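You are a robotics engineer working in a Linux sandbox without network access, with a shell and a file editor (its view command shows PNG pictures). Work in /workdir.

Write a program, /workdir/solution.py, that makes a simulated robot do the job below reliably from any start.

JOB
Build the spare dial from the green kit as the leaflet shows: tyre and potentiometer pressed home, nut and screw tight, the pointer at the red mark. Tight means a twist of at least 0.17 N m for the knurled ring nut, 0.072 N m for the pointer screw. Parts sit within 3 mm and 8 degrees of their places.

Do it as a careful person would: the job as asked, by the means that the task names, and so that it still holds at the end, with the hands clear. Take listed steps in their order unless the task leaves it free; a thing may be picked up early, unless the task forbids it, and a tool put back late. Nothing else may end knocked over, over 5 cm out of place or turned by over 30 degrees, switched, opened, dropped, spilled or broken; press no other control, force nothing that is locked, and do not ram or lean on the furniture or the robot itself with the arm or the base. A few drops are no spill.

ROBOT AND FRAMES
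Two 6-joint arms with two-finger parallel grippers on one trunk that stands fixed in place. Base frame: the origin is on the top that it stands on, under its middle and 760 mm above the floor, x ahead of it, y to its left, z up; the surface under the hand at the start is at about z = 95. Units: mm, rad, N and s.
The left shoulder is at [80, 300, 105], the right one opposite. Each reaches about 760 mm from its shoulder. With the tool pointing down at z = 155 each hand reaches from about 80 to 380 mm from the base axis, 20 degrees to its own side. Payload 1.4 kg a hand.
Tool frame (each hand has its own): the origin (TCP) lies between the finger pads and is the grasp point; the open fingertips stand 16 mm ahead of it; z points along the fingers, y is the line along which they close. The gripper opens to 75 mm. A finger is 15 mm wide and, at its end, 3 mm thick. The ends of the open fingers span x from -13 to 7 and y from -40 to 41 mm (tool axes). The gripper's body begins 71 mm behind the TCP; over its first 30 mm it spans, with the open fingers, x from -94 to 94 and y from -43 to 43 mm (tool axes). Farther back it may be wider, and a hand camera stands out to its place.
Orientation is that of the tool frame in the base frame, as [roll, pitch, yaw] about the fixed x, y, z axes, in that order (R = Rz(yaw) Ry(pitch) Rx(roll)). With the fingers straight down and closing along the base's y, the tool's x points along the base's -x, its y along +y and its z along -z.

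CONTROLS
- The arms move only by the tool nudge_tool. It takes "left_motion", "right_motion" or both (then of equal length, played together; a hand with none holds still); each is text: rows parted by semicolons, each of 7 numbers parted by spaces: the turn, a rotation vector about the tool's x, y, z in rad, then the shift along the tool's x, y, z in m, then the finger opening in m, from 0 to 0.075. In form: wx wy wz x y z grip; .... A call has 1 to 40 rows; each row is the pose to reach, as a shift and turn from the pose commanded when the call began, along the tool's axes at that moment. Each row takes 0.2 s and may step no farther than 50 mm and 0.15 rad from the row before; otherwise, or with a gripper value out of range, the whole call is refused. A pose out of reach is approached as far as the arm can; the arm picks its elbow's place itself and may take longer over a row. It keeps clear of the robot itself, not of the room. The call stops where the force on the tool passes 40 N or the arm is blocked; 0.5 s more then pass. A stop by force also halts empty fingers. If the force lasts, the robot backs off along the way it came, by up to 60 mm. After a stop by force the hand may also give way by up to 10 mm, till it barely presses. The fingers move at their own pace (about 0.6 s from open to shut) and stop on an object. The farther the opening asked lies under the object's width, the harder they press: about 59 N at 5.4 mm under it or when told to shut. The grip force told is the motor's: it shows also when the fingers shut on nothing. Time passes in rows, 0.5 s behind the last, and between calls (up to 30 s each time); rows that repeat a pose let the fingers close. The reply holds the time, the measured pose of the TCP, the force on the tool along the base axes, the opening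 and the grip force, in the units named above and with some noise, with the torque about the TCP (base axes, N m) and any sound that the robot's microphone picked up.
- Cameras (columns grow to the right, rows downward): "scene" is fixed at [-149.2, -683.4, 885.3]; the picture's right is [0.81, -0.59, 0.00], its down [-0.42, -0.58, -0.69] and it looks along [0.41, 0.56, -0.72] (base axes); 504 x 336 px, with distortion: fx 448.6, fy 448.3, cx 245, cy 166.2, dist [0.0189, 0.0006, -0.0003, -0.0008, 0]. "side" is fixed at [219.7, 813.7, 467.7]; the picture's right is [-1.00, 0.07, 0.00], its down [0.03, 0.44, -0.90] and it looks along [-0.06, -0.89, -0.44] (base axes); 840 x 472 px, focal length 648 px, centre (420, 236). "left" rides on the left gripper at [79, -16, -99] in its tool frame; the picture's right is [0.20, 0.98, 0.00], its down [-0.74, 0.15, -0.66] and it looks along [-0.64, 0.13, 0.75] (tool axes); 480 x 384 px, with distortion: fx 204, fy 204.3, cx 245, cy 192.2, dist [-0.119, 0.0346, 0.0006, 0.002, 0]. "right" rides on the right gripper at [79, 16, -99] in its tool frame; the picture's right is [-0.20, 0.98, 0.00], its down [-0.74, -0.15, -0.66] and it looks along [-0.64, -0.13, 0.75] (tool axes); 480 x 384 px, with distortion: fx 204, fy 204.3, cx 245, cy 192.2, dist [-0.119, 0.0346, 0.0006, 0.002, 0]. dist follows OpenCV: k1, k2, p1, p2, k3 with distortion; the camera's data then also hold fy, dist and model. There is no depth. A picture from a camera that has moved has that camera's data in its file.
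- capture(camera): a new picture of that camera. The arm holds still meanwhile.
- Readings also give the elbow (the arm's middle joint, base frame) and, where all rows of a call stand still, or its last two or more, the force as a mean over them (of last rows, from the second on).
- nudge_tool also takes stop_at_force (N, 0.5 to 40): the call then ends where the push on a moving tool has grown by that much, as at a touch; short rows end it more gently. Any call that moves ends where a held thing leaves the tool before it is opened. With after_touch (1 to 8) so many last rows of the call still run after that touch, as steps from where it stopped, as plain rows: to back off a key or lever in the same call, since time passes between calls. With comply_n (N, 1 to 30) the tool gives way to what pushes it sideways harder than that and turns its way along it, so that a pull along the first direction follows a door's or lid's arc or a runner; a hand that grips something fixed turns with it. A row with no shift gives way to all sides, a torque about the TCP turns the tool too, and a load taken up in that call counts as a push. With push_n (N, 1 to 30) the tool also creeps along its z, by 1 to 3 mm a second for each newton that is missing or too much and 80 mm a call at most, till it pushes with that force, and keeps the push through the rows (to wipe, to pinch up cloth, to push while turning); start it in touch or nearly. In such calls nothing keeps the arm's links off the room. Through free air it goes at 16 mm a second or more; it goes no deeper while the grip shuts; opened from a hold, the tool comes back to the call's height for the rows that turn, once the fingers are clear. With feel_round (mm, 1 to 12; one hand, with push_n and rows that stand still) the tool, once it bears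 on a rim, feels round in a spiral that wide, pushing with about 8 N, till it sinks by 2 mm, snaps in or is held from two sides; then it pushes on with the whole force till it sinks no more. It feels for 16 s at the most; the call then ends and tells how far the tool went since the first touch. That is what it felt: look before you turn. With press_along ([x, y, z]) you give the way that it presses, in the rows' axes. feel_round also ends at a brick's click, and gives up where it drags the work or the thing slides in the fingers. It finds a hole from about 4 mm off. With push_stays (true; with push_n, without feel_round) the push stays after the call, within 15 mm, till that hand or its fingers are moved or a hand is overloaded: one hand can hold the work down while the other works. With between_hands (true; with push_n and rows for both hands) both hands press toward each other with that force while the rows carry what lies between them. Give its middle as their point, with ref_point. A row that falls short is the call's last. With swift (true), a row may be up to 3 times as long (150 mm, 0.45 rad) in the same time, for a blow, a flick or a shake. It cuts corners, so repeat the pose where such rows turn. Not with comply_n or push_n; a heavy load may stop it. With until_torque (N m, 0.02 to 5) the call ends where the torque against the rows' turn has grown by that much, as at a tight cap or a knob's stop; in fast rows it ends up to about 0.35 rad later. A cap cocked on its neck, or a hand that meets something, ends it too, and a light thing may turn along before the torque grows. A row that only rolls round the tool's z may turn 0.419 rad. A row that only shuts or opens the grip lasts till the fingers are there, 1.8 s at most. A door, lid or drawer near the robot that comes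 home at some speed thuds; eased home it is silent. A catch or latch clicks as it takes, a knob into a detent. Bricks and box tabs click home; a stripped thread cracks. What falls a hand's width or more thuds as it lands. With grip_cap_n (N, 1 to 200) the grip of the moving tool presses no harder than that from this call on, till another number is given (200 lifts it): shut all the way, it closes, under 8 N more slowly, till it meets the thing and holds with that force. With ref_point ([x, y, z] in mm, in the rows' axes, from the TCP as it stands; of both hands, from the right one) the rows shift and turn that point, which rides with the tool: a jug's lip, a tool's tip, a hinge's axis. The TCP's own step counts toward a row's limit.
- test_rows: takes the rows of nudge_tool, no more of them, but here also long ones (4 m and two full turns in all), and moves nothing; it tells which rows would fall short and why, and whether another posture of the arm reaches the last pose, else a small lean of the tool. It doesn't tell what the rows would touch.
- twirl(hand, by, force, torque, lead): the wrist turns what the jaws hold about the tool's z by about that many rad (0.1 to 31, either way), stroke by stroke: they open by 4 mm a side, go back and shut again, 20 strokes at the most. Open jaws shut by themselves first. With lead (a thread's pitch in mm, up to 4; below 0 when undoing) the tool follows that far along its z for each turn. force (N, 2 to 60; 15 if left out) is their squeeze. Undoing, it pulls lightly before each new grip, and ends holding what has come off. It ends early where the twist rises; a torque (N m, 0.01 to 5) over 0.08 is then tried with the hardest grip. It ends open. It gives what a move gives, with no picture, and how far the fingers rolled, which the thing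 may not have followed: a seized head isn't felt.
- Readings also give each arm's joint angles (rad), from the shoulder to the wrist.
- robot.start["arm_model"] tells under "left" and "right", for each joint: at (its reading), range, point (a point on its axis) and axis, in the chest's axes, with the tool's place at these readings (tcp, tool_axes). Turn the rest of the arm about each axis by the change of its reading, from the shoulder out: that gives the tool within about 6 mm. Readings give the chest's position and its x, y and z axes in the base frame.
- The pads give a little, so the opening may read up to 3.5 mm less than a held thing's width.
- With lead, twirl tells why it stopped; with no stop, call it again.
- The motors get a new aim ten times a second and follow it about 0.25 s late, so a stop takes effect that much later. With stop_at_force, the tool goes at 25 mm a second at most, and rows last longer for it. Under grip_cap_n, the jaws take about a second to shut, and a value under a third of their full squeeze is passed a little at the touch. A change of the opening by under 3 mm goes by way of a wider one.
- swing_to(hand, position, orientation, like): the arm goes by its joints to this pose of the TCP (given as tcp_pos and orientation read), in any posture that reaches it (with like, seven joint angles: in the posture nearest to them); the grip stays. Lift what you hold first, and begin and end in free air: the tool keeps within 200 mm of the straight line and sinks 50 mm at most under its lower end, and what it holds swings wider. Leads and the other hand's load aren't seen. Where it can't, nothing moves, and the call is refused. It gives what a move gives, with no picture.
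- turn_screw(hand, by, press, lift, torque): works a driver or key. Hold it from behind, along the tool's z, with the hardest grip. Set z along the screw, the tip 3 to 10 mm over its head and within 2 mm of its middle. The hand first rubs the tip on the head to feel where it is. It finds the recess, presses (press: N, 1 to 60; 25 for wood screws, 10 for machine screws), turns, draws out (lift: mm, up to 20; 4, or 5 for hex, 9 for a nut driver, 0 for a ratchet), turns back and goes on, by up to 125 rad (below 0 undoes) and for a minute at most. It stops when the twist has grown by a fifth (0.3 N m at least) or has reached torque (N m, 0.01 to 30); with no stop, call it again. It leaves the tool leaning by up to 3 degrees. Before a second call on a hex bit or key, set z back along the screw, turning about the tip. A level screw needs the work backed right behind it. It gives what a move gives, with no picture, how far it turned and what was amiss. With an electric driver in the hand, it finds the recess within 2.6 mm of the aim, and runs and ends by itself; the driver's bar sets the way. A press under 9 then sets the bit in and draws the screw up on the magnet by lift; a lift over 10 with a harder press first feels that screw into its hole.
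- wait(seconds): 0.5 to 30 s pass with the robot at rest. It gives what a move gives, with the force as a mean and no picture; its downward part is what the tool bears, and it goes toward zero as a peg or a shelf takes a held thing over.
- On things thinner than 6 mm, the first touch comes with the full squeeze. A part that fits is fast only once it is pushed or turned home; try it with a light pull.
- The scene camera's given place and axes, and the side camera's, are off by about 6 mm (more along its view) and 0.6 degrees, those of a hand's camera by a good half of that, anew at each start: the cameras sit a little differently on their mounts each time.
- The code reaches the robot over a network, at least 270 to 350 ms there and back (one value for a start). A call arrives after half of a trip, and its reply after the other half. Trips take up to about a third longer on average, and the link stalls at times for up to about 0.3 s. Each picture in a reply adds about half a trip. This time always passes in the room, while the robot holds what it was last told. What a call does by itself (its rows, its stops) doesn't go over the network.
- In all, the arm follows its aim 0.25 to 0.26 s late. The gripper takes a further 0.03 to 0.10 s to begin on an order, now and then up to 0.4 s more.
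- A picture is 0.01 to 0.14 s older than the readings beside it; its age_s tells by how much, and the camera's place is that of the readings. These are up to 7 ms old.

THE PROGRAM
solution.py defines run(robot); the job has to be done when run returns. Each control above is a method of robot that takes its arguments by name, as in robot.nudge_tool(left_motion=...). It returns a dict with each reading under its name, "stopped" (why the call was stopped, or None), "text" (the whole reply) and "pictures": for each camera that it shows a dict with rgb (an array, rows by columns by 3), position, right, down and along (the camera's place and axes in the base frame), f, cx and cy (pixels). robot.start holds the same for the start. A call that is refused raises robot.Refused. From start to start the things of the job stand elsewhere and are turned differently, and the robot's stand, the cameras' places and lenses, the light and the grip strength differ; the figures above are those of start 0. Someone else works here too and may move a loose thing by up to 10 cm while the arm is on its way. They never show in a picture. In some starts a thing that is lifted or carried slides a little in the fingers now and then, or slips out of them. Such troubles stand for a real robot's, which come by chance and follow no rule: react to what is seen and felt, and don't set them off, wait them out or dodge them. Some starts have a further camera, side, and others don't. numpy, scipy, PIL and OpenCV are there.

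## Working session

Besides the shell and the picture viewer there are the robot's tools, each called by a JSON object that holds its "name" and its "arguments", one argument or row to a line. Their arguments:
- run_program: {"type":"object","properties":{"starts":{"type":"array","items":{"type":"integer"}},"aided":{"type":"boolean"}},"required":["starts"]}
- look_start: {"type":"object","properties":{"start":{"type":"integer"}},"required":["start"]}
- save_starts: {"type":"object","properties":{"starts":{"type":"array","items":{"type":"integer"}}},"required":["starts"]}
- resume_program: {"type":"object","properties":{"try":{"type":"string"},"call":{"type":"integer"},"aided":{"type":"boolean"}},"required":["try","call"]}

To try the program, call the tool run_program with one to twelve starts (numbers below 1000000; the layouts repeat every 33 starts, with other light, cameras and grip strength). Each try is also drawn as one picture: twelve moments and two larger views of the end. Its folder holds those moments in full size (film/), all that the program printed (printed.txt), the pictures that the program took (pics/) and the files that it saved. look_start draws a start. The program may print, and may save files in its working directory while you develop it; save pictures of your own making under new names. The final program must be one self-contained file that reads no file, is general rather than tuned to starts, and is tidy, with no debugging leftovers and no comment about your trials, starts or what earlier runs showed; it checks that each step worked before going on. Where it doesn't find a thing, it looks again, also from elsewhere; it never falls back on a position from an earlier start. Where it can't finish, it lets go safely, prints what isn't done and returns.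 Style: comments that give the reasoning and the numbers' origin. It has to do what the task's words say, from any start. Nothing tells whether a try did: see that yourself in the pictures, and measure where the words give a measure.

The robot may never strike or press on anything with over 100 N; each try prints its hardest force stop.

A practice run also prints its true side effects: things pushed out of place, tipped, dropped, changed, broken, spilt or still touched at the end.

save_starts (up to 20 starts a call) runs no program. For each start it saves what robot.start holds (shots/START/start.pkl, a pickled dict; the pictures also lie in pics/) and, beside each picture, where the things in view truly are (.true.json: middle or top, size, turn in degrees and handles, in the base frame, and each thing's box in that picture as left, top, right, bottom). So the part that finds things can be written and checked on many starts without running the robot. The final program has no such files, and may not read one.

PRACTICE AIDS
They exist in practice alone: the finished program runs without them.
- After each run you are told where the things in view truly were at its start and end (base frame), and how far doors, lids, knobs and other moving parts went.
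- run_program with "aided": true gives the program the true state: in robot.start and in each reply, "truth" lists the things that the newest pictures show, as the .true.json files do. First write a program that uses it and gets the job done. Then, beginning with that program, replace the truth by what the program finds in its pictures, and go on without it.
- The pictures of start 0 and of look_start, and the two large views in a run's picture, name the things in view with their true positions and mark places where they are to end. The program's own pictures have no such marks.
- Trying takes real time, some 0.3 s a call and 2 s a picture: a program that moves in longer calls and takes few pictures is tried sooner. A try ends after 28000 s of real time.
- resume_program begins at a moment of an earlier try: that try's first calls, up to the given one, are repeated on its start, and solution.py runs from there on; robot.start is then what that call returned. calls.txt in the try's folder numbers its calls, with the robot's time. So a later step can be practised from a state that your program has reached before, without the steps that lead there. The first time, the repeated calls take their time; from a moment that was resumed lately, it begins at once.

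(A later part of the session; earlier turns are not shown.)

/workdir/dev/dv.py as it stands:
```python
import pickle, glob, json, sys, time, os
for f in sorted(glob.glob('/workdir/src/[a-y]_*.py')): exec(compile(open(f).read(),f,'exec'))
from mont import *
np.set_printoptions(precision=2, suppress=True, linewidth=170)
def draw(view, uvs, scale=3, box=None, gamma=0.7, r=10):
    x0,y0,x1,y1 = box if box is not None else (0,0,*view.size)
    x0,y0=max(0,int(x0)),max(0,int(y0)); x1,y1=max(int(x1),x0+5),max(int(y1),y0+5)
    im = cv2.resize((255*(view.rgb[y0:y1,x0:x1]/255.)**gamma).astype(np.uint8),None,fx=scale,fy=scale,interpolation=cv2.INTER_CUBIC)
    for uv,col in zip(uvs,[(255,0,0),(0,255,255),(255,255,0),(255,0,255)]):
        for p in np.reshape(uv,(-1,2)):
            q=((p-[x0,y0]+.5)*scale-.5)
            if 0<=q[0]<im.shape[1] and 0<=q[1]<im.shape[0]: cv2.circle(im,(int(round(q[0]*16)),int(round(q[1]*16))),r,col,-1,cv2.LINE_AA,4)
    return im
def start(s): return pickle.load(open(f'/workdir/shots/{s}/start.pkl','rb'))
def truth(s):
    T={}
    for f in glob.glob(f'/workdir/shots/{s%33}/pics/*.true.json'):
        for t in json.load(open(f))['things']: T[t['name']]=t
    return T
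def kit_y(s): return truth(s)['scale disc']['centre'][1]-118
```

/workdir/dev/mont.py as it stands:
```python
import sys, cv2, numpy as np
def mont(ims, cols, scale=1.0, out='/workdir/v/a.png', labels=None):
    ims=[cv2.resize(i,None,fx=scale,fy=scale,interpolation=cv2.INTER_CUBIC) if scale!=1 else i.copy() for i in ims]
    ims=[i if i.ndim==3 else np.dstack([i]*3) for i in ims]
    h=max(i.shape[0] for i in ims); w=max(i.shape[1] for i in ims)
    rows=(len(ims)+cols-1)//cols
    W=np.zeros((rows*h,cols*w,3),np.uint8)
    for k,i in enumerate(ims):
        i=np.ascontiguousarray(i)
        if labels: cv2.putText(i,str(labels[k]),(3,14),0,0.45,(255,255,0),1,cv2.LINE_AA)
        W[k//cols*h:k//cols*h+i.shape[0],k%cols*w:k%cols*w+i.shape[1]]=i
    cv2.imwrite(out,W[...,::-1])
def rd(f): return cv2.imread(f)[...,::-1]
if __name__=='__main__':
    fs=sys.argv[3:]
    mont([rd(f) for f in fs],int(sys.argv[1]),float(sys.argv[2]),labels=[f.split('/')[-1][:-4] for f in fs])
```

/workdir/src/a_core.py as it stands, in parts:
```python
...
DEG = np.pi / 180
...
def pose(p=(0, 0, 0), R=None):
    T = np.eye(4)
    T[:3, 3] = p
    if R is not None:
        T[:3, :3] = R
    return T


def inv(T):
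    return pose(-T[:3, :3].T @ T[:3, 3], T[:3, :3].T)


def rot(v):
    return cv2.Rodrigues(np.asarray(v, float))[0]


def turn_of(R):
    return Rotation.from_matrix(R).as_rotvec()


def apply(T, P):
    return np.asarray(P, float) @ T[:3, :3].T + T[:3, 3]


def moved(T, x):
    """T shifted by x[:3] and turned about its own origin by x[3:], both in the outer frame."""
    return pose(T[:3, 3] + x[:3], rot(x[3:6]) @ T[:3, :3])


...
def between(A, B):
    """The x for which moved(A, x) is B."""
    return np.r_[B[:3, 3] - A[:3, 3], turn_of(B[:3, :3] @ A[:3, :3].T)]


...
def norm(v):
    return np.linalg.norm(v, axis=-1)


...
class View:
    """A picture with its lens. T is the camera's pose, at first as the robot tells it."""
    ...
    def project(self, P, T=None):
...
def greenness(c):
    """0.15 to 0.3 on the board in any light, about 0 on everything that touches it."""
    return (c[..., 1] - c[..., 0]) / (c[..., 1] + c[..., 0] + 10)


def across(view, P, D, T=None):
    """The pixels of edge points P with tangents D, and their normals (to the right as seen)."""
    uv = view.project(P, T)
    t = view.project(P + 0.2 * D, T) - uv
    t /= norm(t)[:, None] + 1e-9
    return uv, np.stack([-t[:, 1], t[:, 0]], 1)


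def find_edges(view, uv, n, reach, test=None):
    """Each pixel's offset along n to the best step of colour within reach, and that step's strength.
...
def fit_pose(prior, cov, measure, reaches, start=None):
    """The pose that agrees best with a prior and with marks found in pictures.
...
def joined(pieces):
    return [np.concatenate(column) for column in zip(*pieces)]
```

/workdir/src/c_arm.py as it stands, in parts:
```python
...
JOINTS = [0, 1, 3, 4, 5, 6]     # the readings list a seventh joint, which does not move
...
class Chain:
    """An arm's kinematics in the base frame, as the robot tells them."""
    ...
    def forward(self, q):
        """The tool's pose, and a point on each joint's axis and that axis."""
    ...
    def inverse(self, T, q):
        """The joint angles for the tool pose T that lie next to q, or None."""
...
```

View /workdir/v/a.png

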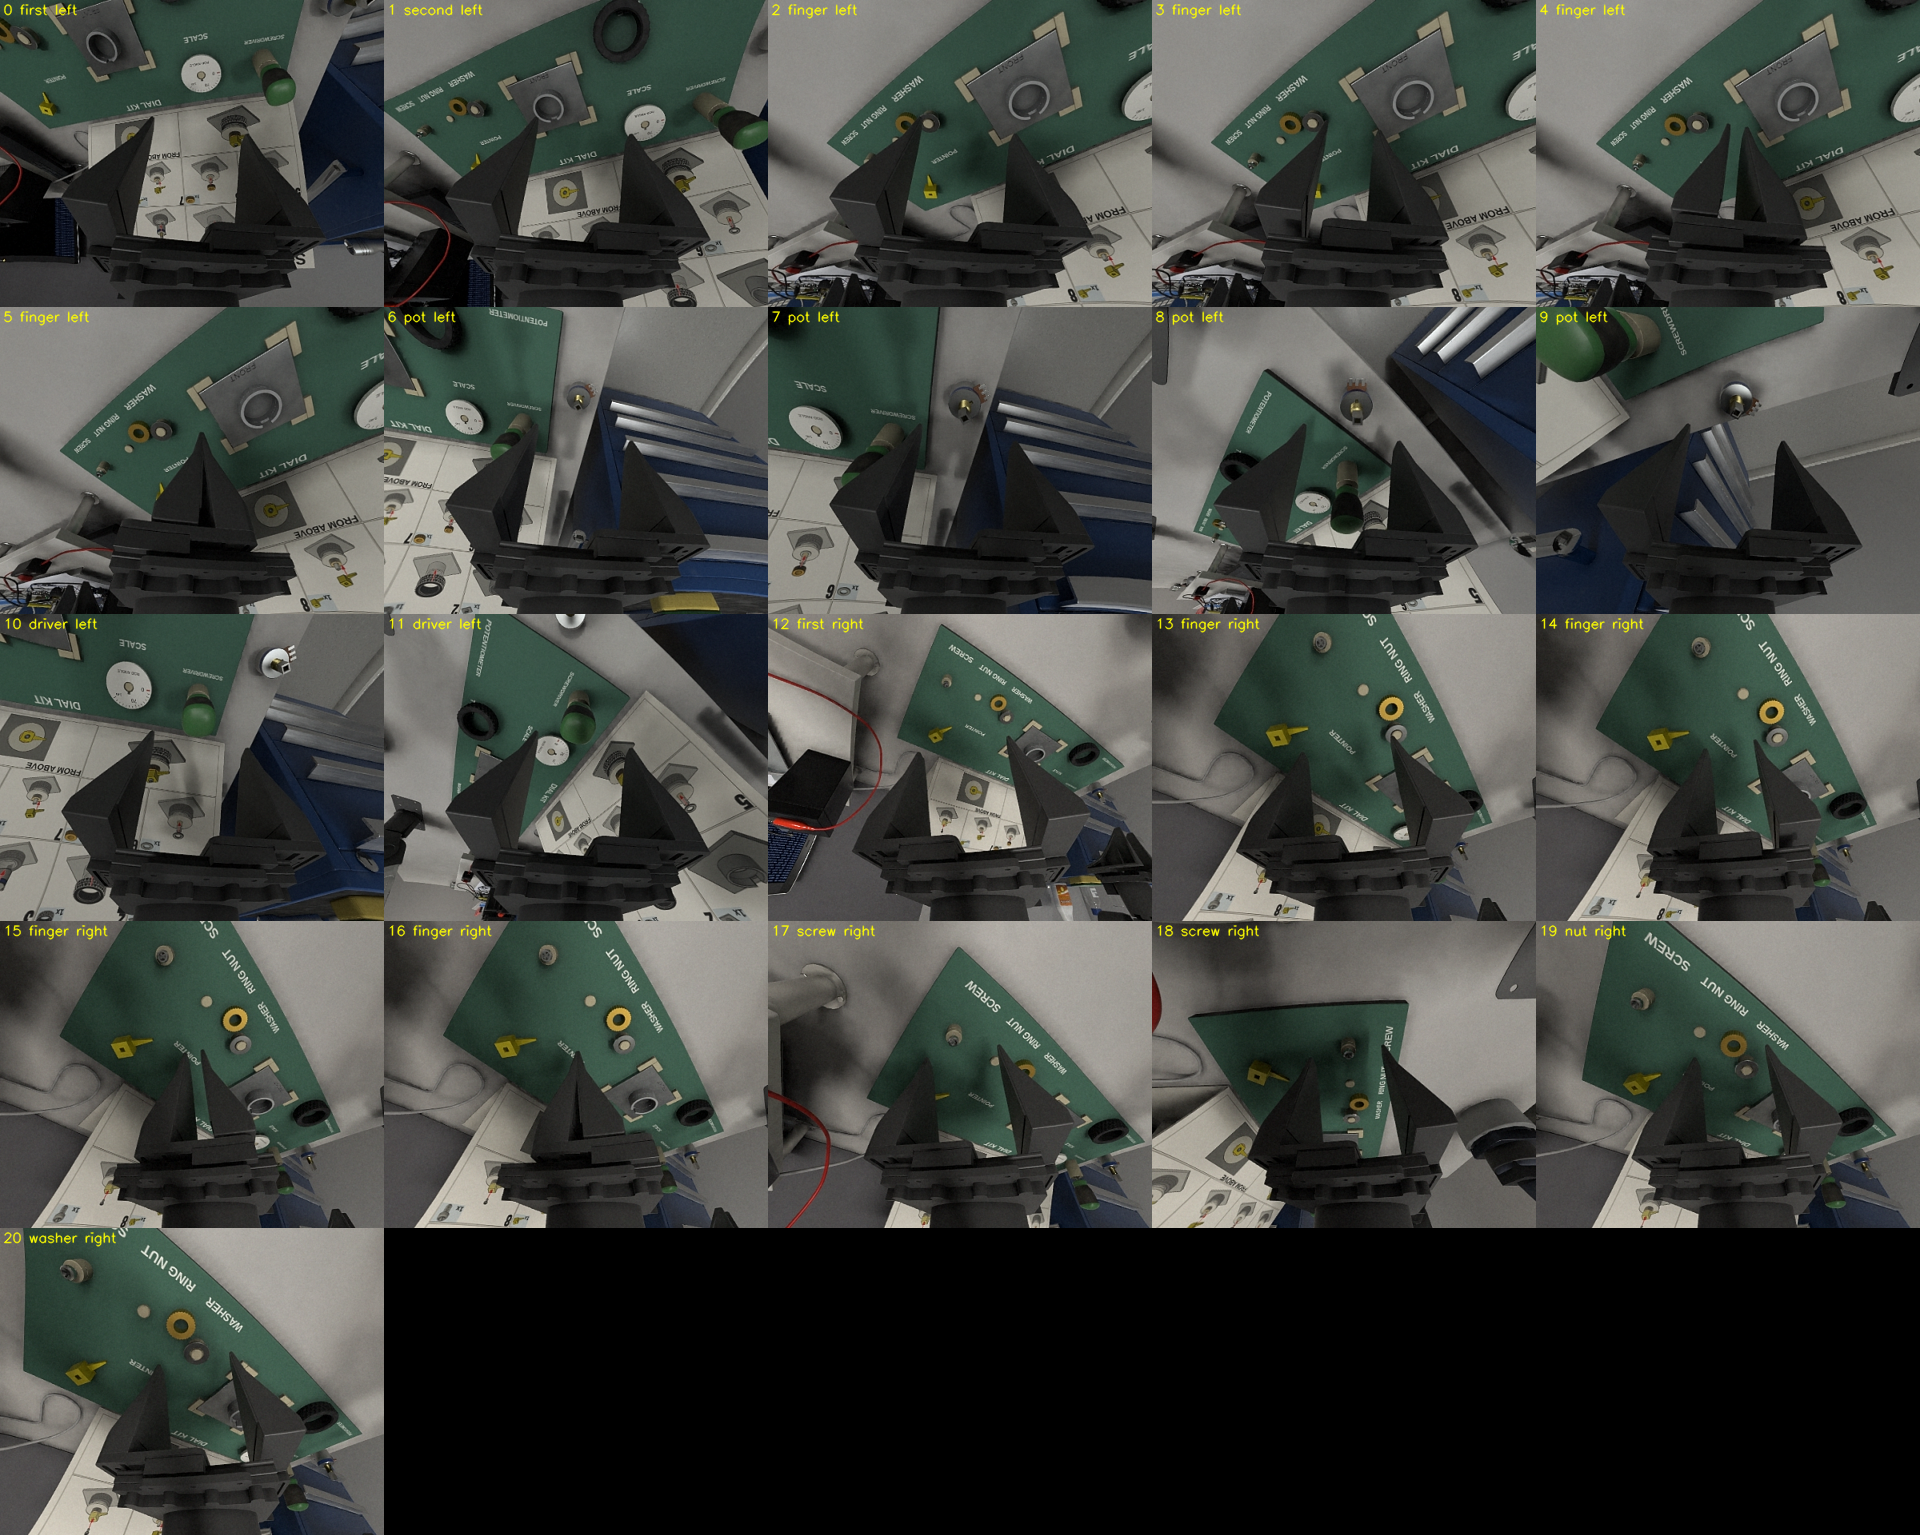

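```bash
cd /workdir/dev; cat > t.py <<'E'
exec(open('dv.py').read())
ims=[]
for s in (5,8):
  L=pickle.load(open(f'/workdir/runs/005_start{s}/log.pkl','rb'))
  C=[e for e in L if e['name']=='capture' and e['tag']=='finger']
  for e in C[:4] if s==5 else C[4:]:
    v=View(list(e['r']['pictures'].values())[0]); print(e['width'], v.f, v.centre, v.dist)
    ims.append(draw(v,[],3,(150,130,340,260),gamma=0.45))
mont(ims,4,0.85)
E
python3 t.py
```

```text
75.0 [204.  204.3] [244.5 191.7] [-0.12  0.03  0.    0.    0.  ]
40.0 [204.  204.3] [244.5 191.7] [-0.12  0.03  0.    0.    0.  ]
12.1 [204.  204.3] [244.5 191.7] [-0.12  0.03  0.    0.    0.  ]
0.0 [204.  204.3] [244.5 191.7] [-0.12  0.03  0.    0.    0.  ]
75.0 [204.  204.3] [244.5 191.7] [-0.12  0.03  0.    0.    0.  ]
39.9 [204.  204.3] [244.5 191.7] [-0.12  0.03  0.    0.    0.  ]
12.0 [204.  204.3] [244.5 191.7] [-0.12  0.03  0.    0.    0.  ]
0.0 [204.  204.3] [244.5 191.7] [-0.12  0.03  0.    0.    0.  ]
```

View /workdir/v/a.png

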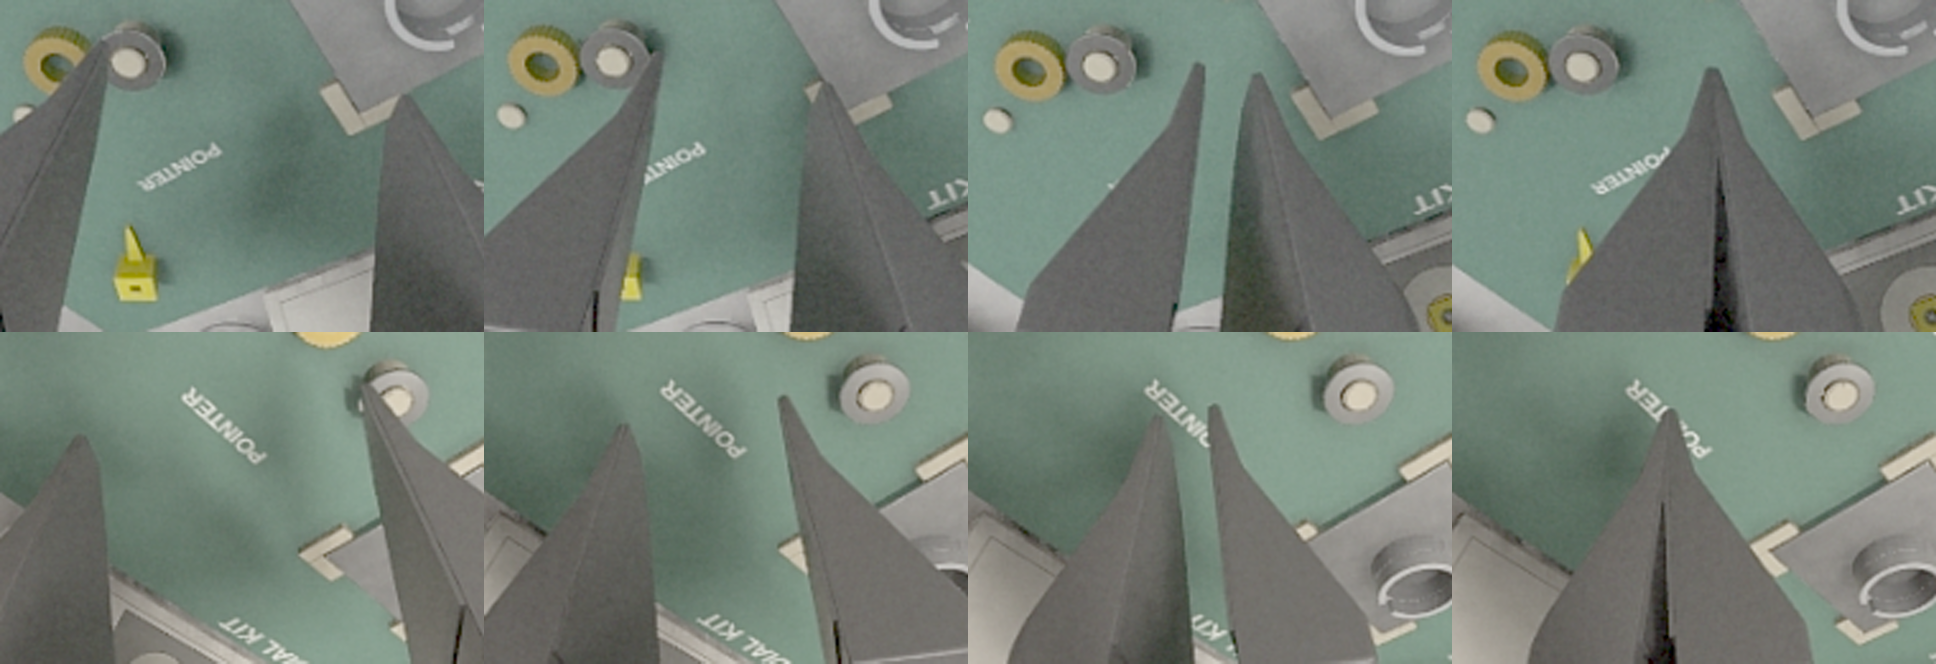

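```bash
cd /workdir/dev; cat > fing0.py <<'E'
exec(open('dv.py').read())
from scipy.optimize import least_squares
def readpose(r,side): return pose(r[side+'_tcp_pos'], Rotation.from_euler('xyz', r[side+'_orientation']).as_matrix())
def load(run):
    L=pickle.load(open(f'/workdir/runs/{run}/log.pkl','rb')); out=[]; last=L[0]['r']
    for e in L[1:]:
        if e['name']=='capture':
            side=e['kw']['camera']; v=View(e['r']['pictures'][side]); v.side=side; v.read=readpose(last,side); v.width=last[side+'_width']
            v.lens=inv(v.read)@v.T; v.e=e; v.tag=e.get('tag'); v.reply=last; out.append(v)
        elif 'left_tcp_pos' in e['r']: last=e['r']
    return L,out
E
cat > t.py <<'E'
exec(open('fing0.py').read())
L,V=load('005_start5')
for v in V[::3]: print(v.side, v.lens[:3,3], turn_of(v.lens[:3,:3])/DEG)
F=[v for v in V if v.tag=='finger'][:4]
def px(k,x,y): return np.array([150+(x-484*k)/2.55-.5,130+y/2.55-.5])
# (picture, finger sign, x,y)
obs=dict(tip=[(3,-1,1712,68),(2,-1,1205,65),(2,1,1255,73),(1,-1,660,53),(1,1,822,83),(0,-1,107,43),(0,1,399,95)],
 kink=[(3,-1,1686,130),(3,1,1746,138),(2,-1,1170,122),(2,1,1285,140),(1,-1,618,115),(0,-1,58,100)],
 sh=[(3,-1,1561,290),(3,1,1858,318),(2,-1,1030,285)],
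 far=[(2,1,1240,110),(1,1,806,125),(0,1,385,140)])
for n,o in obs.items():
    def f(p): return np.concatenate([F[k].project([p[0],s*(p[1]+F[k].width/2),p[2]],F[k].lens)-px(k,x,y) for k,s,x,y in o])
    r=least_squares(f,[0,2,0]); print(n,r.x,r.fun)
mont([draw(F[0],[],2,gamma=0.4),draw(F[3],[],2,gamma=0.4)],2)
E
python3 t.py
```

```text
left [ 78.58 -17.13 -99.05] [-34.33 -28.1   74.73]
left [ 77.78 -16.85 -99.08] [-34.35 -27.97  74.79]
left [ 78.17 -17.49 -99.31] [-34.15 -27.95  74.82]
left [ 80.01 -17.2  -98.98] [-34.28 -28.03  74.74]
right [  78.95   16.06 -100.11] [-29.49 -36.29  96.83]
right [  79.53   16.13 -100.13] [-29.56 -36.29  96.79]
right [  79.07   16.47 -100.42] [-29.35 -36.25  96.93]
tip [14.58 -0.35  8.98] [ 0.06  0.58 -0.52 -0.05 -2.02  0.06  0.2   0.3  -0.84 -0.31 -1.73 -0.86  0.91 -0.38]
kink [ 12.77   5.83 -13.6 ] [-0.72 -0.51 -2.98 -0.16  0.59  0.75 -1.16  0.79  0.2  -1.17 -3.55 -0.83]
sh [ 10.51  24.02 -54.19] [-1.03 -0.69  0.12  1.81  1.48 -0.88]
far [ 2.79 -0.32  7.15] [-0.48  2.4   0.24 -0.31  0.26 -2.18]
```

View /workdir/v/a.png

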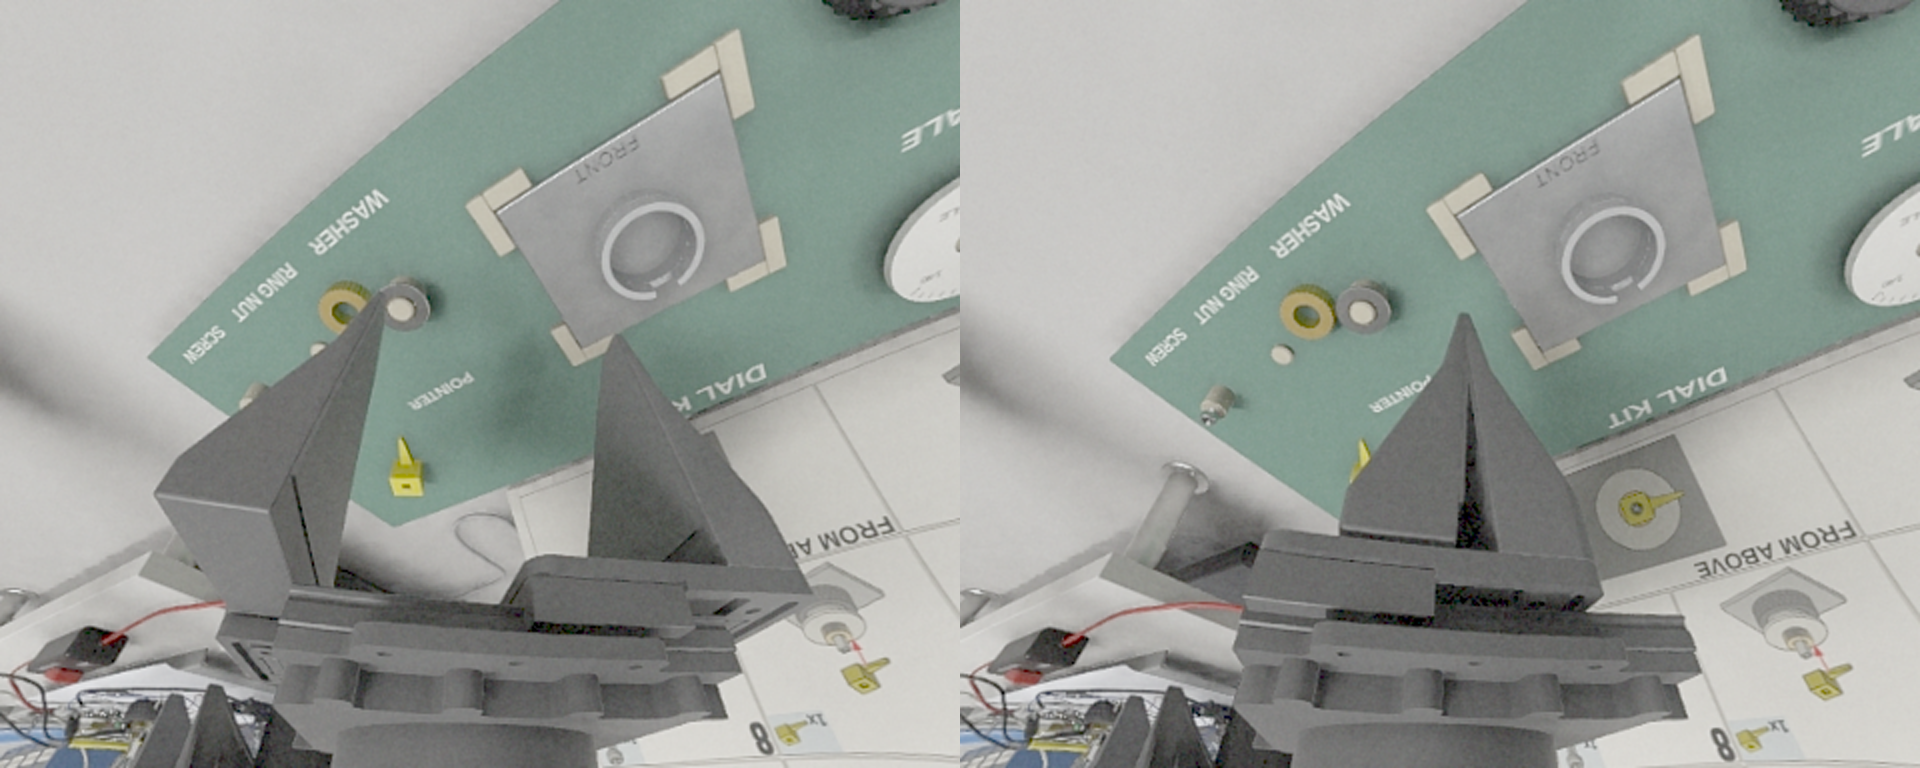

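```bash
cd /workdir/dev; cat > fing1.py <<'E'
exec(open('fing0.py').read())
runs=[f'005_start{s}' for s in (5,6,8,10,13,14)]
G=[]
for r in runs:
    L,V=load(r)
    for side in ('left','right'):
        vs=[v for v in V if v.side==side and v.tag in('finger','screw','nut','washer','second')]
        lens=vs[0].lens.copy(); lens[:3,3]=(79,-16 if side=='left' else 16,-99)
        lens[:3,:3]=Rotation.from_matrix([v.lens[:3,:3] for v in vs]).mean().as_matrix()
        G.append(dict(vs=vs,lens=lens,side=side,run=r))
# T0 T1 K S I F0 F1
P0=np.array([(11,0,16),(11,2,16),(9,6,-8),(8,25,-50),(8,0,-45),(-1,0,14),(-25,0,-30)],float)
EDG=[(1,2),(2,3),(0,4),(0,5),(5,6)]
def model(P,v,lens):
    out=[]
    for s in (-1,1):
        Q=np.c_[P[:,0],s*(P[:,1]+v.width/2),P[:,2]]
        sees=s*(Q[0,1]-lens[1,3])   # >0: pad face is seen
        for k,(a,b) in enumerate(EDG):
            if k==2 and (sees>-2 or v.width<5): continue
            if k>=3 and (sees<4 or v.width<10): continue
            n=[8,14,16,4,16][k]; t=np.linspace(.12,.88,n) if k!=4 else np.linspace(.08,.9,n)
            D=(Q[b]-Q[a])/norm(Q[b]-Q[a]); out.append((Q[a]+t[:,None]*(Q[b]-Q[a]),np.tile(D,(n,1))))
        if v.width<5 and s==1:
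            out.append((np.array([[P[0,0],y,P[0,2]] for y in (-.4,0,.4)]),np.tile([0,1.,0],(3,1))))
    return joined(out)
def tst(a,b): return np.abs(greenness(a)-greenness(b))>0.06
P=P0.copy(); X=np.zeros((len(G),6))
sig=np.r_[2.5,2.5,2.5,np.full(3,.25*DEG)]
for it,reach in enumerate((8,6,4,3,2,2)):
    M=[]
    for g,x in zip(G,X):
        T=moved(g['lens'],x); m=[]
        for v in g['vs']:
            Q,D=model(P,v,g['lens']); uv,n=across(v,Q,D,T); o,st=find_edges(v,uv,n,reach,tst); m.append((uv+o[:,None]*n,n,st>0))
        M.append(m)
    def f(z,raw=False):
        P=z[:21].reshape(7,3); X=z[21:].reshape(-1,6); e=[]
        for g,x,m in zip(G,X,M):
            T=moved(g['lens'],x)
            for v,(uv,n,ok) in zip(g['vs'],m):
                e.append(((v.project(model(P,v,g['lens'])[0],T)-uv)*n).sum(1)[ok])
        e=np.concatenate(e)
        if raw: return e
        c=max(.3,reach/5); e=np.sign(e)*c*np.sqrt(np.log1p((e/c)**2))
        return np.r_[e/0.5,(X/sig).ravel(),((P-P0)/8).ravel(),(P[1,0]-P[0,0])/.2,(P[1,2]-P[0,2])/.2,(P[4,2]+45),(P[6,2]+30),(P[3,2]+50)]
    r=least_squares(f,np.r_[P.ravel(),X.ravel()],x_scale=np.r_[np.ones(21),np.tile(sig,len(G))],max_nfev=6)
    P=r.x[:21].reshape(7,3); X=r.x[21:].reshape(-1,6); e=f(r.x,True); print(reach,len(e),np.median(np.abs(e)),np.mean(np.abs(e)<.5))
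print(P); print(np.c_[X[:,:3],X[:,3:]/DEG])
pickle.dump((P,X,[g['lens'] for g in G]),open('fing.pkl','wb'))
ims=[]
for g,x in list(zip(G,X))[2:4]:
    for v in [v for v in g['vs'] if v.tag=='finger']:
        ims.append(draw(v,[v.project(model(P,v,g['lens'])[0],moved(g['lens'],x))],3,(160,130,330,250),gamma=.45,r=16))
mont(ims,4,0.85)
E
time python3 fing1.py
```

```text
Traceback (most recent call last):
  File "/workdir/dev/fing1.py", line 47, in <module>
    r=least_squares(f,np.r_[P.ravel(),X.ravel()],x_scale=np.r_[np.ones(21),np.tile(sig,len(G))],max_nfev=6)
  File "/workdir/dev/fing1.py", line 42, in f
    e.append(((v.project(model(P,v,g['lens'])[0],T)-uv)*n).sum(1)[ok])
               ~~~~~~~~~~~~~~~~~~~~~~~~~~~~~~~~~~~~^~~
ValueError: operands could not be broadcast together with shapes (64,2) (84,2) 

real	0m3.585s
user	0m3.605s
sys	0m0.396s
```

View /workdir/v/a.png

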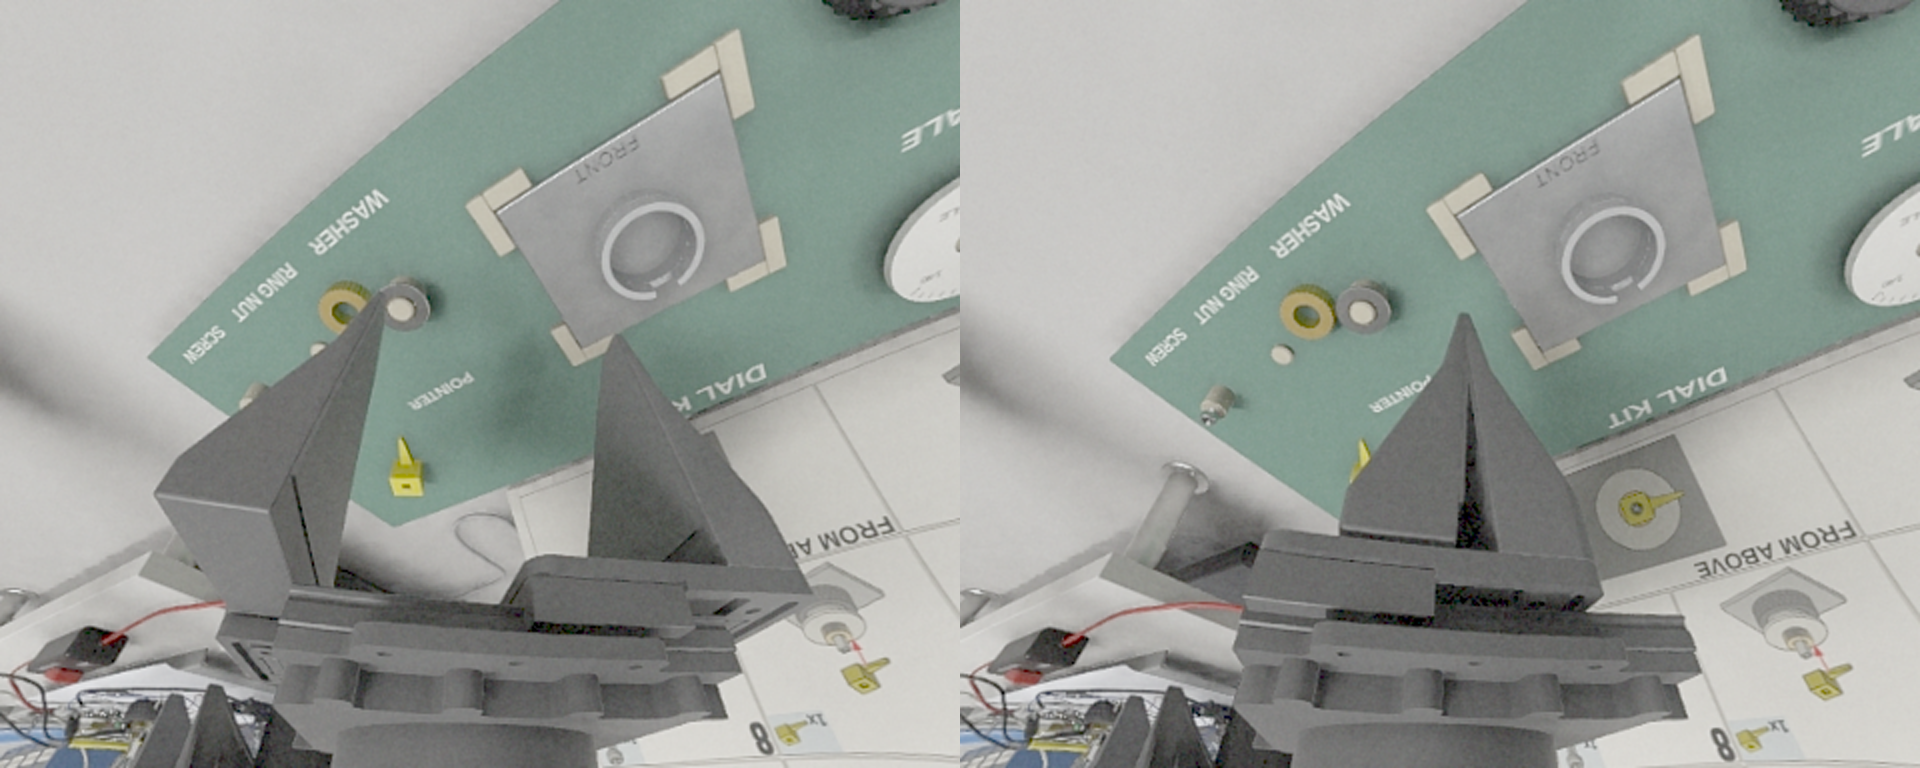

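```bash
cd /workdir/dev; sed -i 's/sees=s\*(Q\[0,1\]-lens\[1,3\])/sees=v.width\/2-s*lens[1,3]/' fing1.py; sed -i 's/if k>=3 and (sees<4/if k>=3 and (sees<6/' fing1.py; echo "import os
if os.path.exists('/workdir/v/a.png'): os.remove('/workdir/v/a.png')" >> dv.py; time python3 fing1.py
```

```text
8 3849 0.535832468695546 0.47726682255131203
6 4273 0.2985256294074561 0.6569155160308916
4 4136 0.24783021168132563 0.7072050290135397
3 4039 0.22191194756183835 0.7472146570933399
2 3901 0.17714025607386308 0.7977441681620098
2 3842 0.17011749911346613 0.8183237896928683
[[  7.36  -0.45  14.56]
 [  7.14   2.59  14.56]
 [  7.14   7.27 -11.75]
 [  6.94  23.4  -49.99]
 [  8.76   2.72 -45.  ]
 [ -6.95  -0.15  14.29]
 [-45.37   1.77 -29.73]]
[[-6.79 -1.94  1.96  0.15  0.05  0.12]
 [ 1.11  1.08 -1.88 -0.07 -0.11 -0.06]
 [ 5.22 -0.79 -4.76 -0.33 -0.06  0.12]
 [ 0.65 -2.92 -4.65 -0.33 -0.09 -0.07]
 [-3.82 -0.52  5.18  0.27  0.06  0.26]
 [-1.12  3.66 -2.23 -0.26 -0.26 -0.63]
 [ 0.21  1.73 -2.94  0.01  0.07 -0.16]
 [ 5.52  1.52  2.05  0.05  0.13 -0.17]
 [ 1.85 -0.98  3.26 -0.09  0.24  0.05]
 [ 1.2   2.69 -0.84 -0.22 -0.28 -0.3 ]
 [-1.46 -1.56  5.26  0.27  0.17  0.18]
 [ 0.95 -2.88 -1.58 -0.15  0.11  0.04]]
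real	0m45.608s
user	0m49.370s
sys	0m0.292s
```

View /workdir/v/a.png

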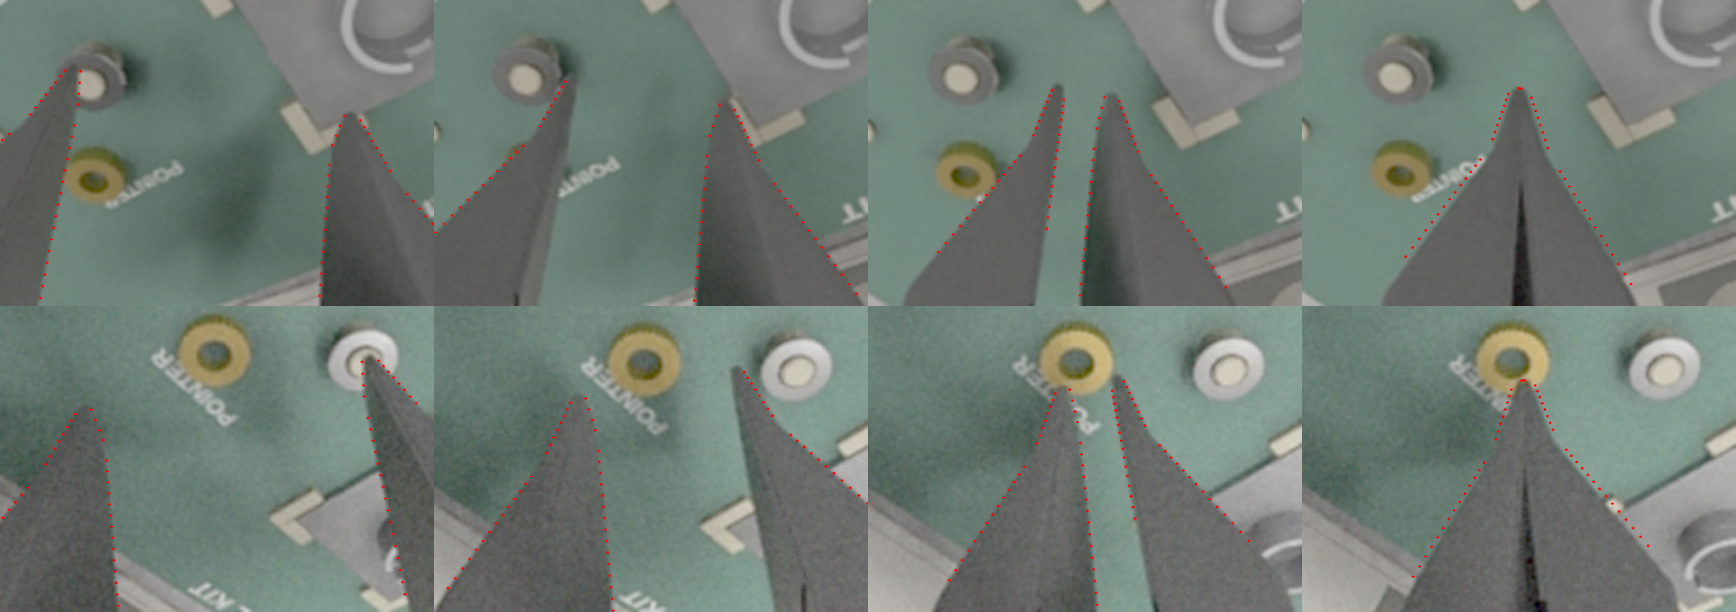

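```bash
cd /workdir/dev; sed -i "s/'washer','second')\]/'washer','second') and v.width>5]/; s/sig=np.r_\[2.5,2.5,2.5,np.full(3,.25\*DEG)\]/sig=np.r_[3.5,3.5,3.5,np.full(3,.35*DEG)]/; s/^P=P0.copy(); X=np.zeros((len(G),6))/P,X,_=pickle.load(open('fing.pkl','rb')); P0=P.copy()/; s/enumerate((8,6,4,3,2,2))/enumerate((3,2,2))/; s/(P\[4,2\]+45),/(P[4,2]+45),(P[0,2]-15.5)\/.3,(P[0,0]-7.3)\/.3,/" fing1.py; cat >> fing1.py <<'E'
# repeatability: seat from subsets
for g,x in zip(G,X):
    out=[]
    for ws in ((75,),(75,12),(40,12),(60,)):
        vs=[v for v in g['vs'] if v.tag in('finger','screw') and min(abs(v.width-w) for w in ws)<2]
        if not vs: continue
        def measure(T,reach):
            m=[]
            for v in vs:
                Q,D=model(P,v,g['lens']); uv,n=across(v,Q,D,T); o,st=find_edges(v,uv,n,reach,tst); k=st>0; m.append((Q[k],(uv+o[:,None]*n)[k],n[k]))
            Q,uv,n=joined(m)
            return (lambda T:((vs[0].project(Q,T)-uv)*n).sum(1)),np.full(len(Q),.4)
        T,info,e=fit_pose(g['lens'],np.diag(sig**2),measure,(14,10,6,3,2))
        out.append(apply(T@inv(moved(g['lens'],x)),[0,0,12])-[0,0,12])
    print(*out)
E
time python3 fing1.py
```

```text
3 3505 0.14182530850872999 0.8898716119828816
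2 3376 0.13014949915075558 0.9129146919431279
2 3358 0.13201811160322507 0.9133412745681954
[[  7.26  -0.42  15.46]
 [  7.09   2.77  15.46]
 [  7.03   7.52 -10.9 ]
 [  6.95  23.93 -50.  ]
 [  8.49   2.91 -45.  ]
 [ -7.26  -0.05  14.91]
 [-45.61   1.79 -30.  ]]
[[-6.75 -2.41  2.56  0.04  0.14 -0.05]
 [ 1.35  1.56 -1.38  0.03 -0.12  0.1 ]
 [ 5.43 -1.19 -4.18 -0.42 -0.03 -0.  ]
 [ 0.91 -2.61 -4.21 -0.28 -0.08  0.05]
 [-3.68 -0.85  5.79  0.17  0.11  0.16]
 [-0.87  4.11 -1.81 -0.17 -0.27 -0.5 ]
 [ 0.33  1.29 -2.4  -0.1   0.15 -0.29]
 [ 5.78  2.    2.38  0.1   0.14 -0.01]
 [ 2.05 -1.4   3.73 -0.19  0.27 -0.07]
 [ 1.53  3.2  -0.31 -0.17 -0.35 -0.12]
 [-1.27 -1.91  5.93  0.19  0.18  0.08]
 [ 1.33 -2.52 -1.14 -0.1   0.05  0.16]]
[-0.08 -0.06  0.03] [-0.02  0.01  0.15] [-0.02  0.07  0.18]
[ 0.01 -0.03  0.22] [ 0.01 -0.05  0.28] [-0.09 -0.06  0.23] [ 0.05 -0.02 -0.1 ]
[-0.07 -0.04  0.25] [-0.08 -0.01  0.08] [ 0.04 -0.02 -0.2 ]
[0.03 0.02 0.08] [ 0.07 -0.   -0.01] [-0.1  -0.05  0.36] [-0.1   0.05  0.02]
[-0.03 -0.06  0.21] [-0.05 -0.01  0.23] [ 0.01 -0.01 -0.13]
[-0.02  0.16 -0.21] [0.02 0.01 0.08] [-0.33 -0.11  0.87] [-0.04 -0.01  0.  ]
[-0.1   0.05  0.22] [-0.09 -0.    0.19] [ 0.28 -0.07 -0.69]
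[-0.08 -0.07  0.39] [-0.04 -0.01  0.08] [ 0.04  0.08 -0.1 ] [-0.02  0.   -0.01]
[-0.01  0.03  0.2 ] [-0.03 -0.    0.13] [-0.12  0.03  0.05]
[ 0.06 -0.11  0.36] [ 0.14 -0.09  0.25] [-0.11  0.04  0.01] [-0.07 -0.04  0.3 ]
[ 0.01 -0.02  0.  ] [ 0.01 -0.   -0.05] [-0.04 -0.01 -0.1 ]
[ 0.09 -0.02 -0.  ] [ 0.02 -0.01 -0.27] [ 0.16  0.04 -0.7 ] [-0.01 -0.03  0.24]
real	0m19.176s
user	0m20.976s
sys	0m0.200s
```

```bash
cd /workdir/dev; cat > kp.py <<'E'
exec(open('fing0.py').read())
def trace(run):
    L=pickle.load(open(f'/workdir/runs/{run}/log.pkl','rb')); st=L[0]['r']; out=[]
    ch={s:Chain(st,s) for s in('left','right')}; aim={s:readpose(st,s) for s in ch}; q={s:ch[s].inverse(aim[s],np.array(st[s+'_joint angles'])[JOINTS]) for s in ch}
    for e in L[1:]:
        if e['name']!='nudge_tool': continue
        for s in ch:
            if s+'_motion' not in e['kw']: continue
            row=np.array(e['kw'][s+'_motion'].split(';')[-1].split(),float); aim[s]=aim[s]@pose(row[3:6]*1000,rot(row[:3])); r=e['r']
            rd=readpose(r,s); qn=ch[s].inverse(rd,np.array(r[s+'_joint angles'])[JOINTS]); qa=ch[s].inverse(aim[s],qn)
            T,p,a=ch[s].forward(qn); J=np.hstack([np.cross(a,T[:3,3]-p)/1000,a]); tau=J@np.r_[r[s+'_force'],r[s+'_moment']]
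            out.append((s,qn,qn-q[s],qa-qn,tau,r['stopped'],between(aim[s],rd))); q[s]=qn
            if r['stopped'] or 'out of reach' in r['text']: aim[s]=rd
    return out
if __name__=='__main__':
  for s in (5,6,8,10,13,14):
    t=trace(f'005_start{s}')
    for side in('left','right'):
        u=[x for x in t if x[0]==side and not x[5]]; dq=np.array([x[2] for x in u]); lag=np.array([x[3] for x in u]); tau=np.array([x[4] for x in u])
        f=[];g=[];k=[];sd=[]
        for j in range(6):
            m=np.abs(dq[:,j])>.02; A=np.c_[np.sign(dq[m,j]),np.ones(m.sum())]; c=np.linalg.lstsq(A,lag[m,j],rcond=None)[0]; f.append(c[0]); g.append(c[1]); sd.append(np.std(lag[m,j]-A@c))
            k.append(np.polyfit(lag[:,j],tau[:,j],1)[0])
        print(s,side[0],'f',np.round(np.array(f)*1e3,1),'sag',np.round(np.array(g)*1e3,1),'sd',np.round(np.array(sd)*1e3,1),'k',np.round(k))
  for x in trace('005_start5')[:16]: print(np.round(x[2]*1e3),np.round(x[3]*1e3,1),x[4])
E
python3 kp.py
```

```text
5 l f [ 0.3  2.1  0.4 -2.   5.7 -0.5] sag [ 1.5 -1.8  1.7  0.   0.4  0.7] sd [4.4 4.3 5.8 4.1 0.  2.7] k [ -0.  19. -30.  21.  -2.   1.]
5 r f [ 4.2  1.4 -2.9 -0.5  1.8 -1.8] sag [-1.5  1.1 -0.9  2.9 -1.  -0.6] sd [5.  4.3 3.6 5.5 1.2 4.7] k [-4. 15. -2. -2. -1. -0.]
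6 l f [ 2.   2.7  3.5  0.9 -0.6  1.8] sag [ 1.1  1.2 -4.   1.9 -1.8  2.4] sd [2.3 2.5 4.1 2.7 0.  2.9] k [ -1.  16. -53.   7.  10.  -2.]
6 r f [1.6 2.7 3.9 0.9 1.7 2.3] sag [-0.3  1.9 -2.4  1.7 -0.4 -0.7] sd [2.3 3.3 2.6 1.6 0.2 1.4] k [  1.  12. -48.  46.  15.  -7.]
8 l f [2.8 2.5 5.8 1.1 1.5 1.4] sag [-1.3  2.  -2.6  0.5 -2.6 -3.4] sd [4.1 3.7 6.1 2.1 0.  3.8] k [ -9.  29. -28.  -2.  10.  -2.]
8 r f [ 0.9  2.6  4.4 -1.   2.6  3.5] sag [ 4.1 -1.5  1.3  2.  -0.2  4.4] sd [3.7 3.5 6.3 7.5 0.  5.5] k [-18.   1.   3. -17.  -8.  -1.]
10 l f [2.7 5.1 3.  3.  1.9 0.7] sag [-2.   5.9 -4.4  2.8  1.7 -1.7] sd [3.1 7.6 8.5 2.2 0.  4.2] k [  9.   5. -18. -25.   2.  -4.]
10 r f [0.8 3.  3.6 1.4 0.4 1.6] sag [-0.3  3.6 -4.7  2.  -0.1 -1. ] sd [1.8 6.5 6.8 2.6 1.4 2.4] k [-33.  -2. -20.  15.   8.  -5.]
13 l f [1.9 2.3 1.2 1.5 4.3 2.5] sag [-0.7  1.1 -2.2  1.9  0.5 -0.5] sd [1.6 3.6 3.9 2.7 0.  2.5] k [ -6. -10. -48. -22.  -1.  -5.]
13 r f [3.1 4.9 4.2 2.8 3.5 4.2] sag [-0.6  0.4  0.4  1.4  0.4 -0.6] sd [1.1 2.6 2.7 1.7 1.7 2.6] k [-17.  16. -62.  -7.   7.  -5.]
14 l f [ 2.7  0.1 -1.2 -2.6  5.9  1.3] sag [ 0.  -0.9 -0.3  4.1  2.9 -1.7] sd [3.7 3.3 8.7 7.9 0.  4.7] k [ -8.  16. -15.  -1.   5.  -2.]
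14 r f [0.3 1.3 1.6 1.6 2.8 2.1] sag [ 0.1  0.1 -2.8  4.1 -1.9  0.3] sd [4.6 3.7 5.2 3.4 2.1 4.1] k [  9.   6. -23. -15.  26.   0.]
[  -3. -360.  265.  -97.   -3.  -39.] [  2.2 -10.4   7.7   1.1  -0.3   1.8] [ 0.14 -0.1  -0.81 -0.68 -0.08  0.02]
[ 492. -116.   64.  -27.   28.  139.] [  2.8  -3.6 -12.9   8.4   6.1   2.1] [ 0.07 -0.29 -0.37 -0.11 -0.03 -0.04]
[266. 222. -33.  40. -55. 143.] [-1.9  2.1 -1.4  1.2 -5.3 -0.6] [-0.14  0.13  0.67  0.52  0.12 -0.01]
[ 240.  277. -195.  -90.  -18.  -24.] [ 5.8  1.3  3.3 -2.1  1.1  3.8] [-0.2  -0.03  0.08  0.13  0.09 -0.03]
[-0. -2. -1.  1.  1.  2.] [ 0.4 -2.9 14.4 -9.3 -4.3 -1.7] [-0.07 -0.08 -0.23 -0.17  0.07 -0.03]
[-3.  1.  4. -1. -7. -3.] [ 3.6 -4.6  9.2 -6.7  3.5  2. ] [-0.15 -0.13 -0.32 -0.23  0.08  0.  ]
[-1. -1.  2. -0. -0. -1.] [ 3.  -2.   6.9 -6.8  3.9  2.7] [-0.01  0.15 -0.04 -0.19  0.03 -0.01]
[-257. -378.  299.   87.    3.    5.] [ 6.6 -2.3  9.1 -9.1  1.3  6.4] [-0.06 -0.21 -0.94 -0.66 -0.08  0.06]
[-935. -185.  117.   68.   15. -410.] [ 2.5  7.5 -4.7  1.5 -4.1  0.5] [ 0.11  0.36  0.7   0.17 -0.11  0.08]
[  20.   66.  188. -258.    6.   17.] [5.8 1.5 4.  0.6 3.5 8.2] [ 0.05 -0.05 -0.27 -0.19 -0.02 -0.04]
[ 204. -111.  107.   17.   -2. -840.] [ 1.3 -8.1  9.1 -2.3  1.2 -3.2] [-0.21 -0.11 -0.07  0.02  0.16  0.02]
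[-416.   73.  -67.  -14.    3. 1666.] [-0.4  0.3  2.  -0.9  0.2  4.9] [ 0.04 -0.2  -0.56 -0.33 -0.05  0.01]
[ 207.   -6. -245.  259.   -4. -829.] [ 5.7 -3.7 -1.1 -1.6  1.7  1.4] [-0.1   0.01  0.7   0.61  0.05  0.05]
[ 290.  241. -239.  -12.   -4.  284.] [-7.2 -3.4  3.7  1.4  1.4 -4.6] [ 0.    0.27  0.68  0.34  0.04 -0.03]
[  143.   -79.    89.    -3.     1. -1073.] [ 6.6 -2.7  3.4 -1.3  2.   2.7] [ 0.2  -0.2  -0.57 -0.37 -0.1  -0.05]
[-466. -169.  154.    7.    5.  748.] [-3.9 -7.7  0.7  6.9  0.8 -1. ] [ 0.07 -0.05 -0.1  -0.03 -0.01 -0.04]
```

```bash
cd /workdir/dev; cat > t.py <<'E'
exec(open('fing0.py').read())
ims=[]
for s in (5,6,8,13):
    L,V=load(f'005_start{s}'); t=truth(s)['spare potentiometer']; c=np.array(t['centre'])-[265,kit_y(s),0]; print(s,c,t['yaw'])
    for v in [v for v in V if v.tag in('pot','driver')][1:5]:
        uv=v.project(c,v.e['T']); ims.append(draw(v,[],5,(*(uv-42),*(uv+42)),gamma=.6))
mont(ims,4,0.9)
E
python3 t.py
```

```text
5 [  4. 289.  30.] 42.0
6 [-18. 267.  30.] 104.0
8 [ -3. 276.  30.] 1.0
13 [-33. 276.  30.] 140.0
```

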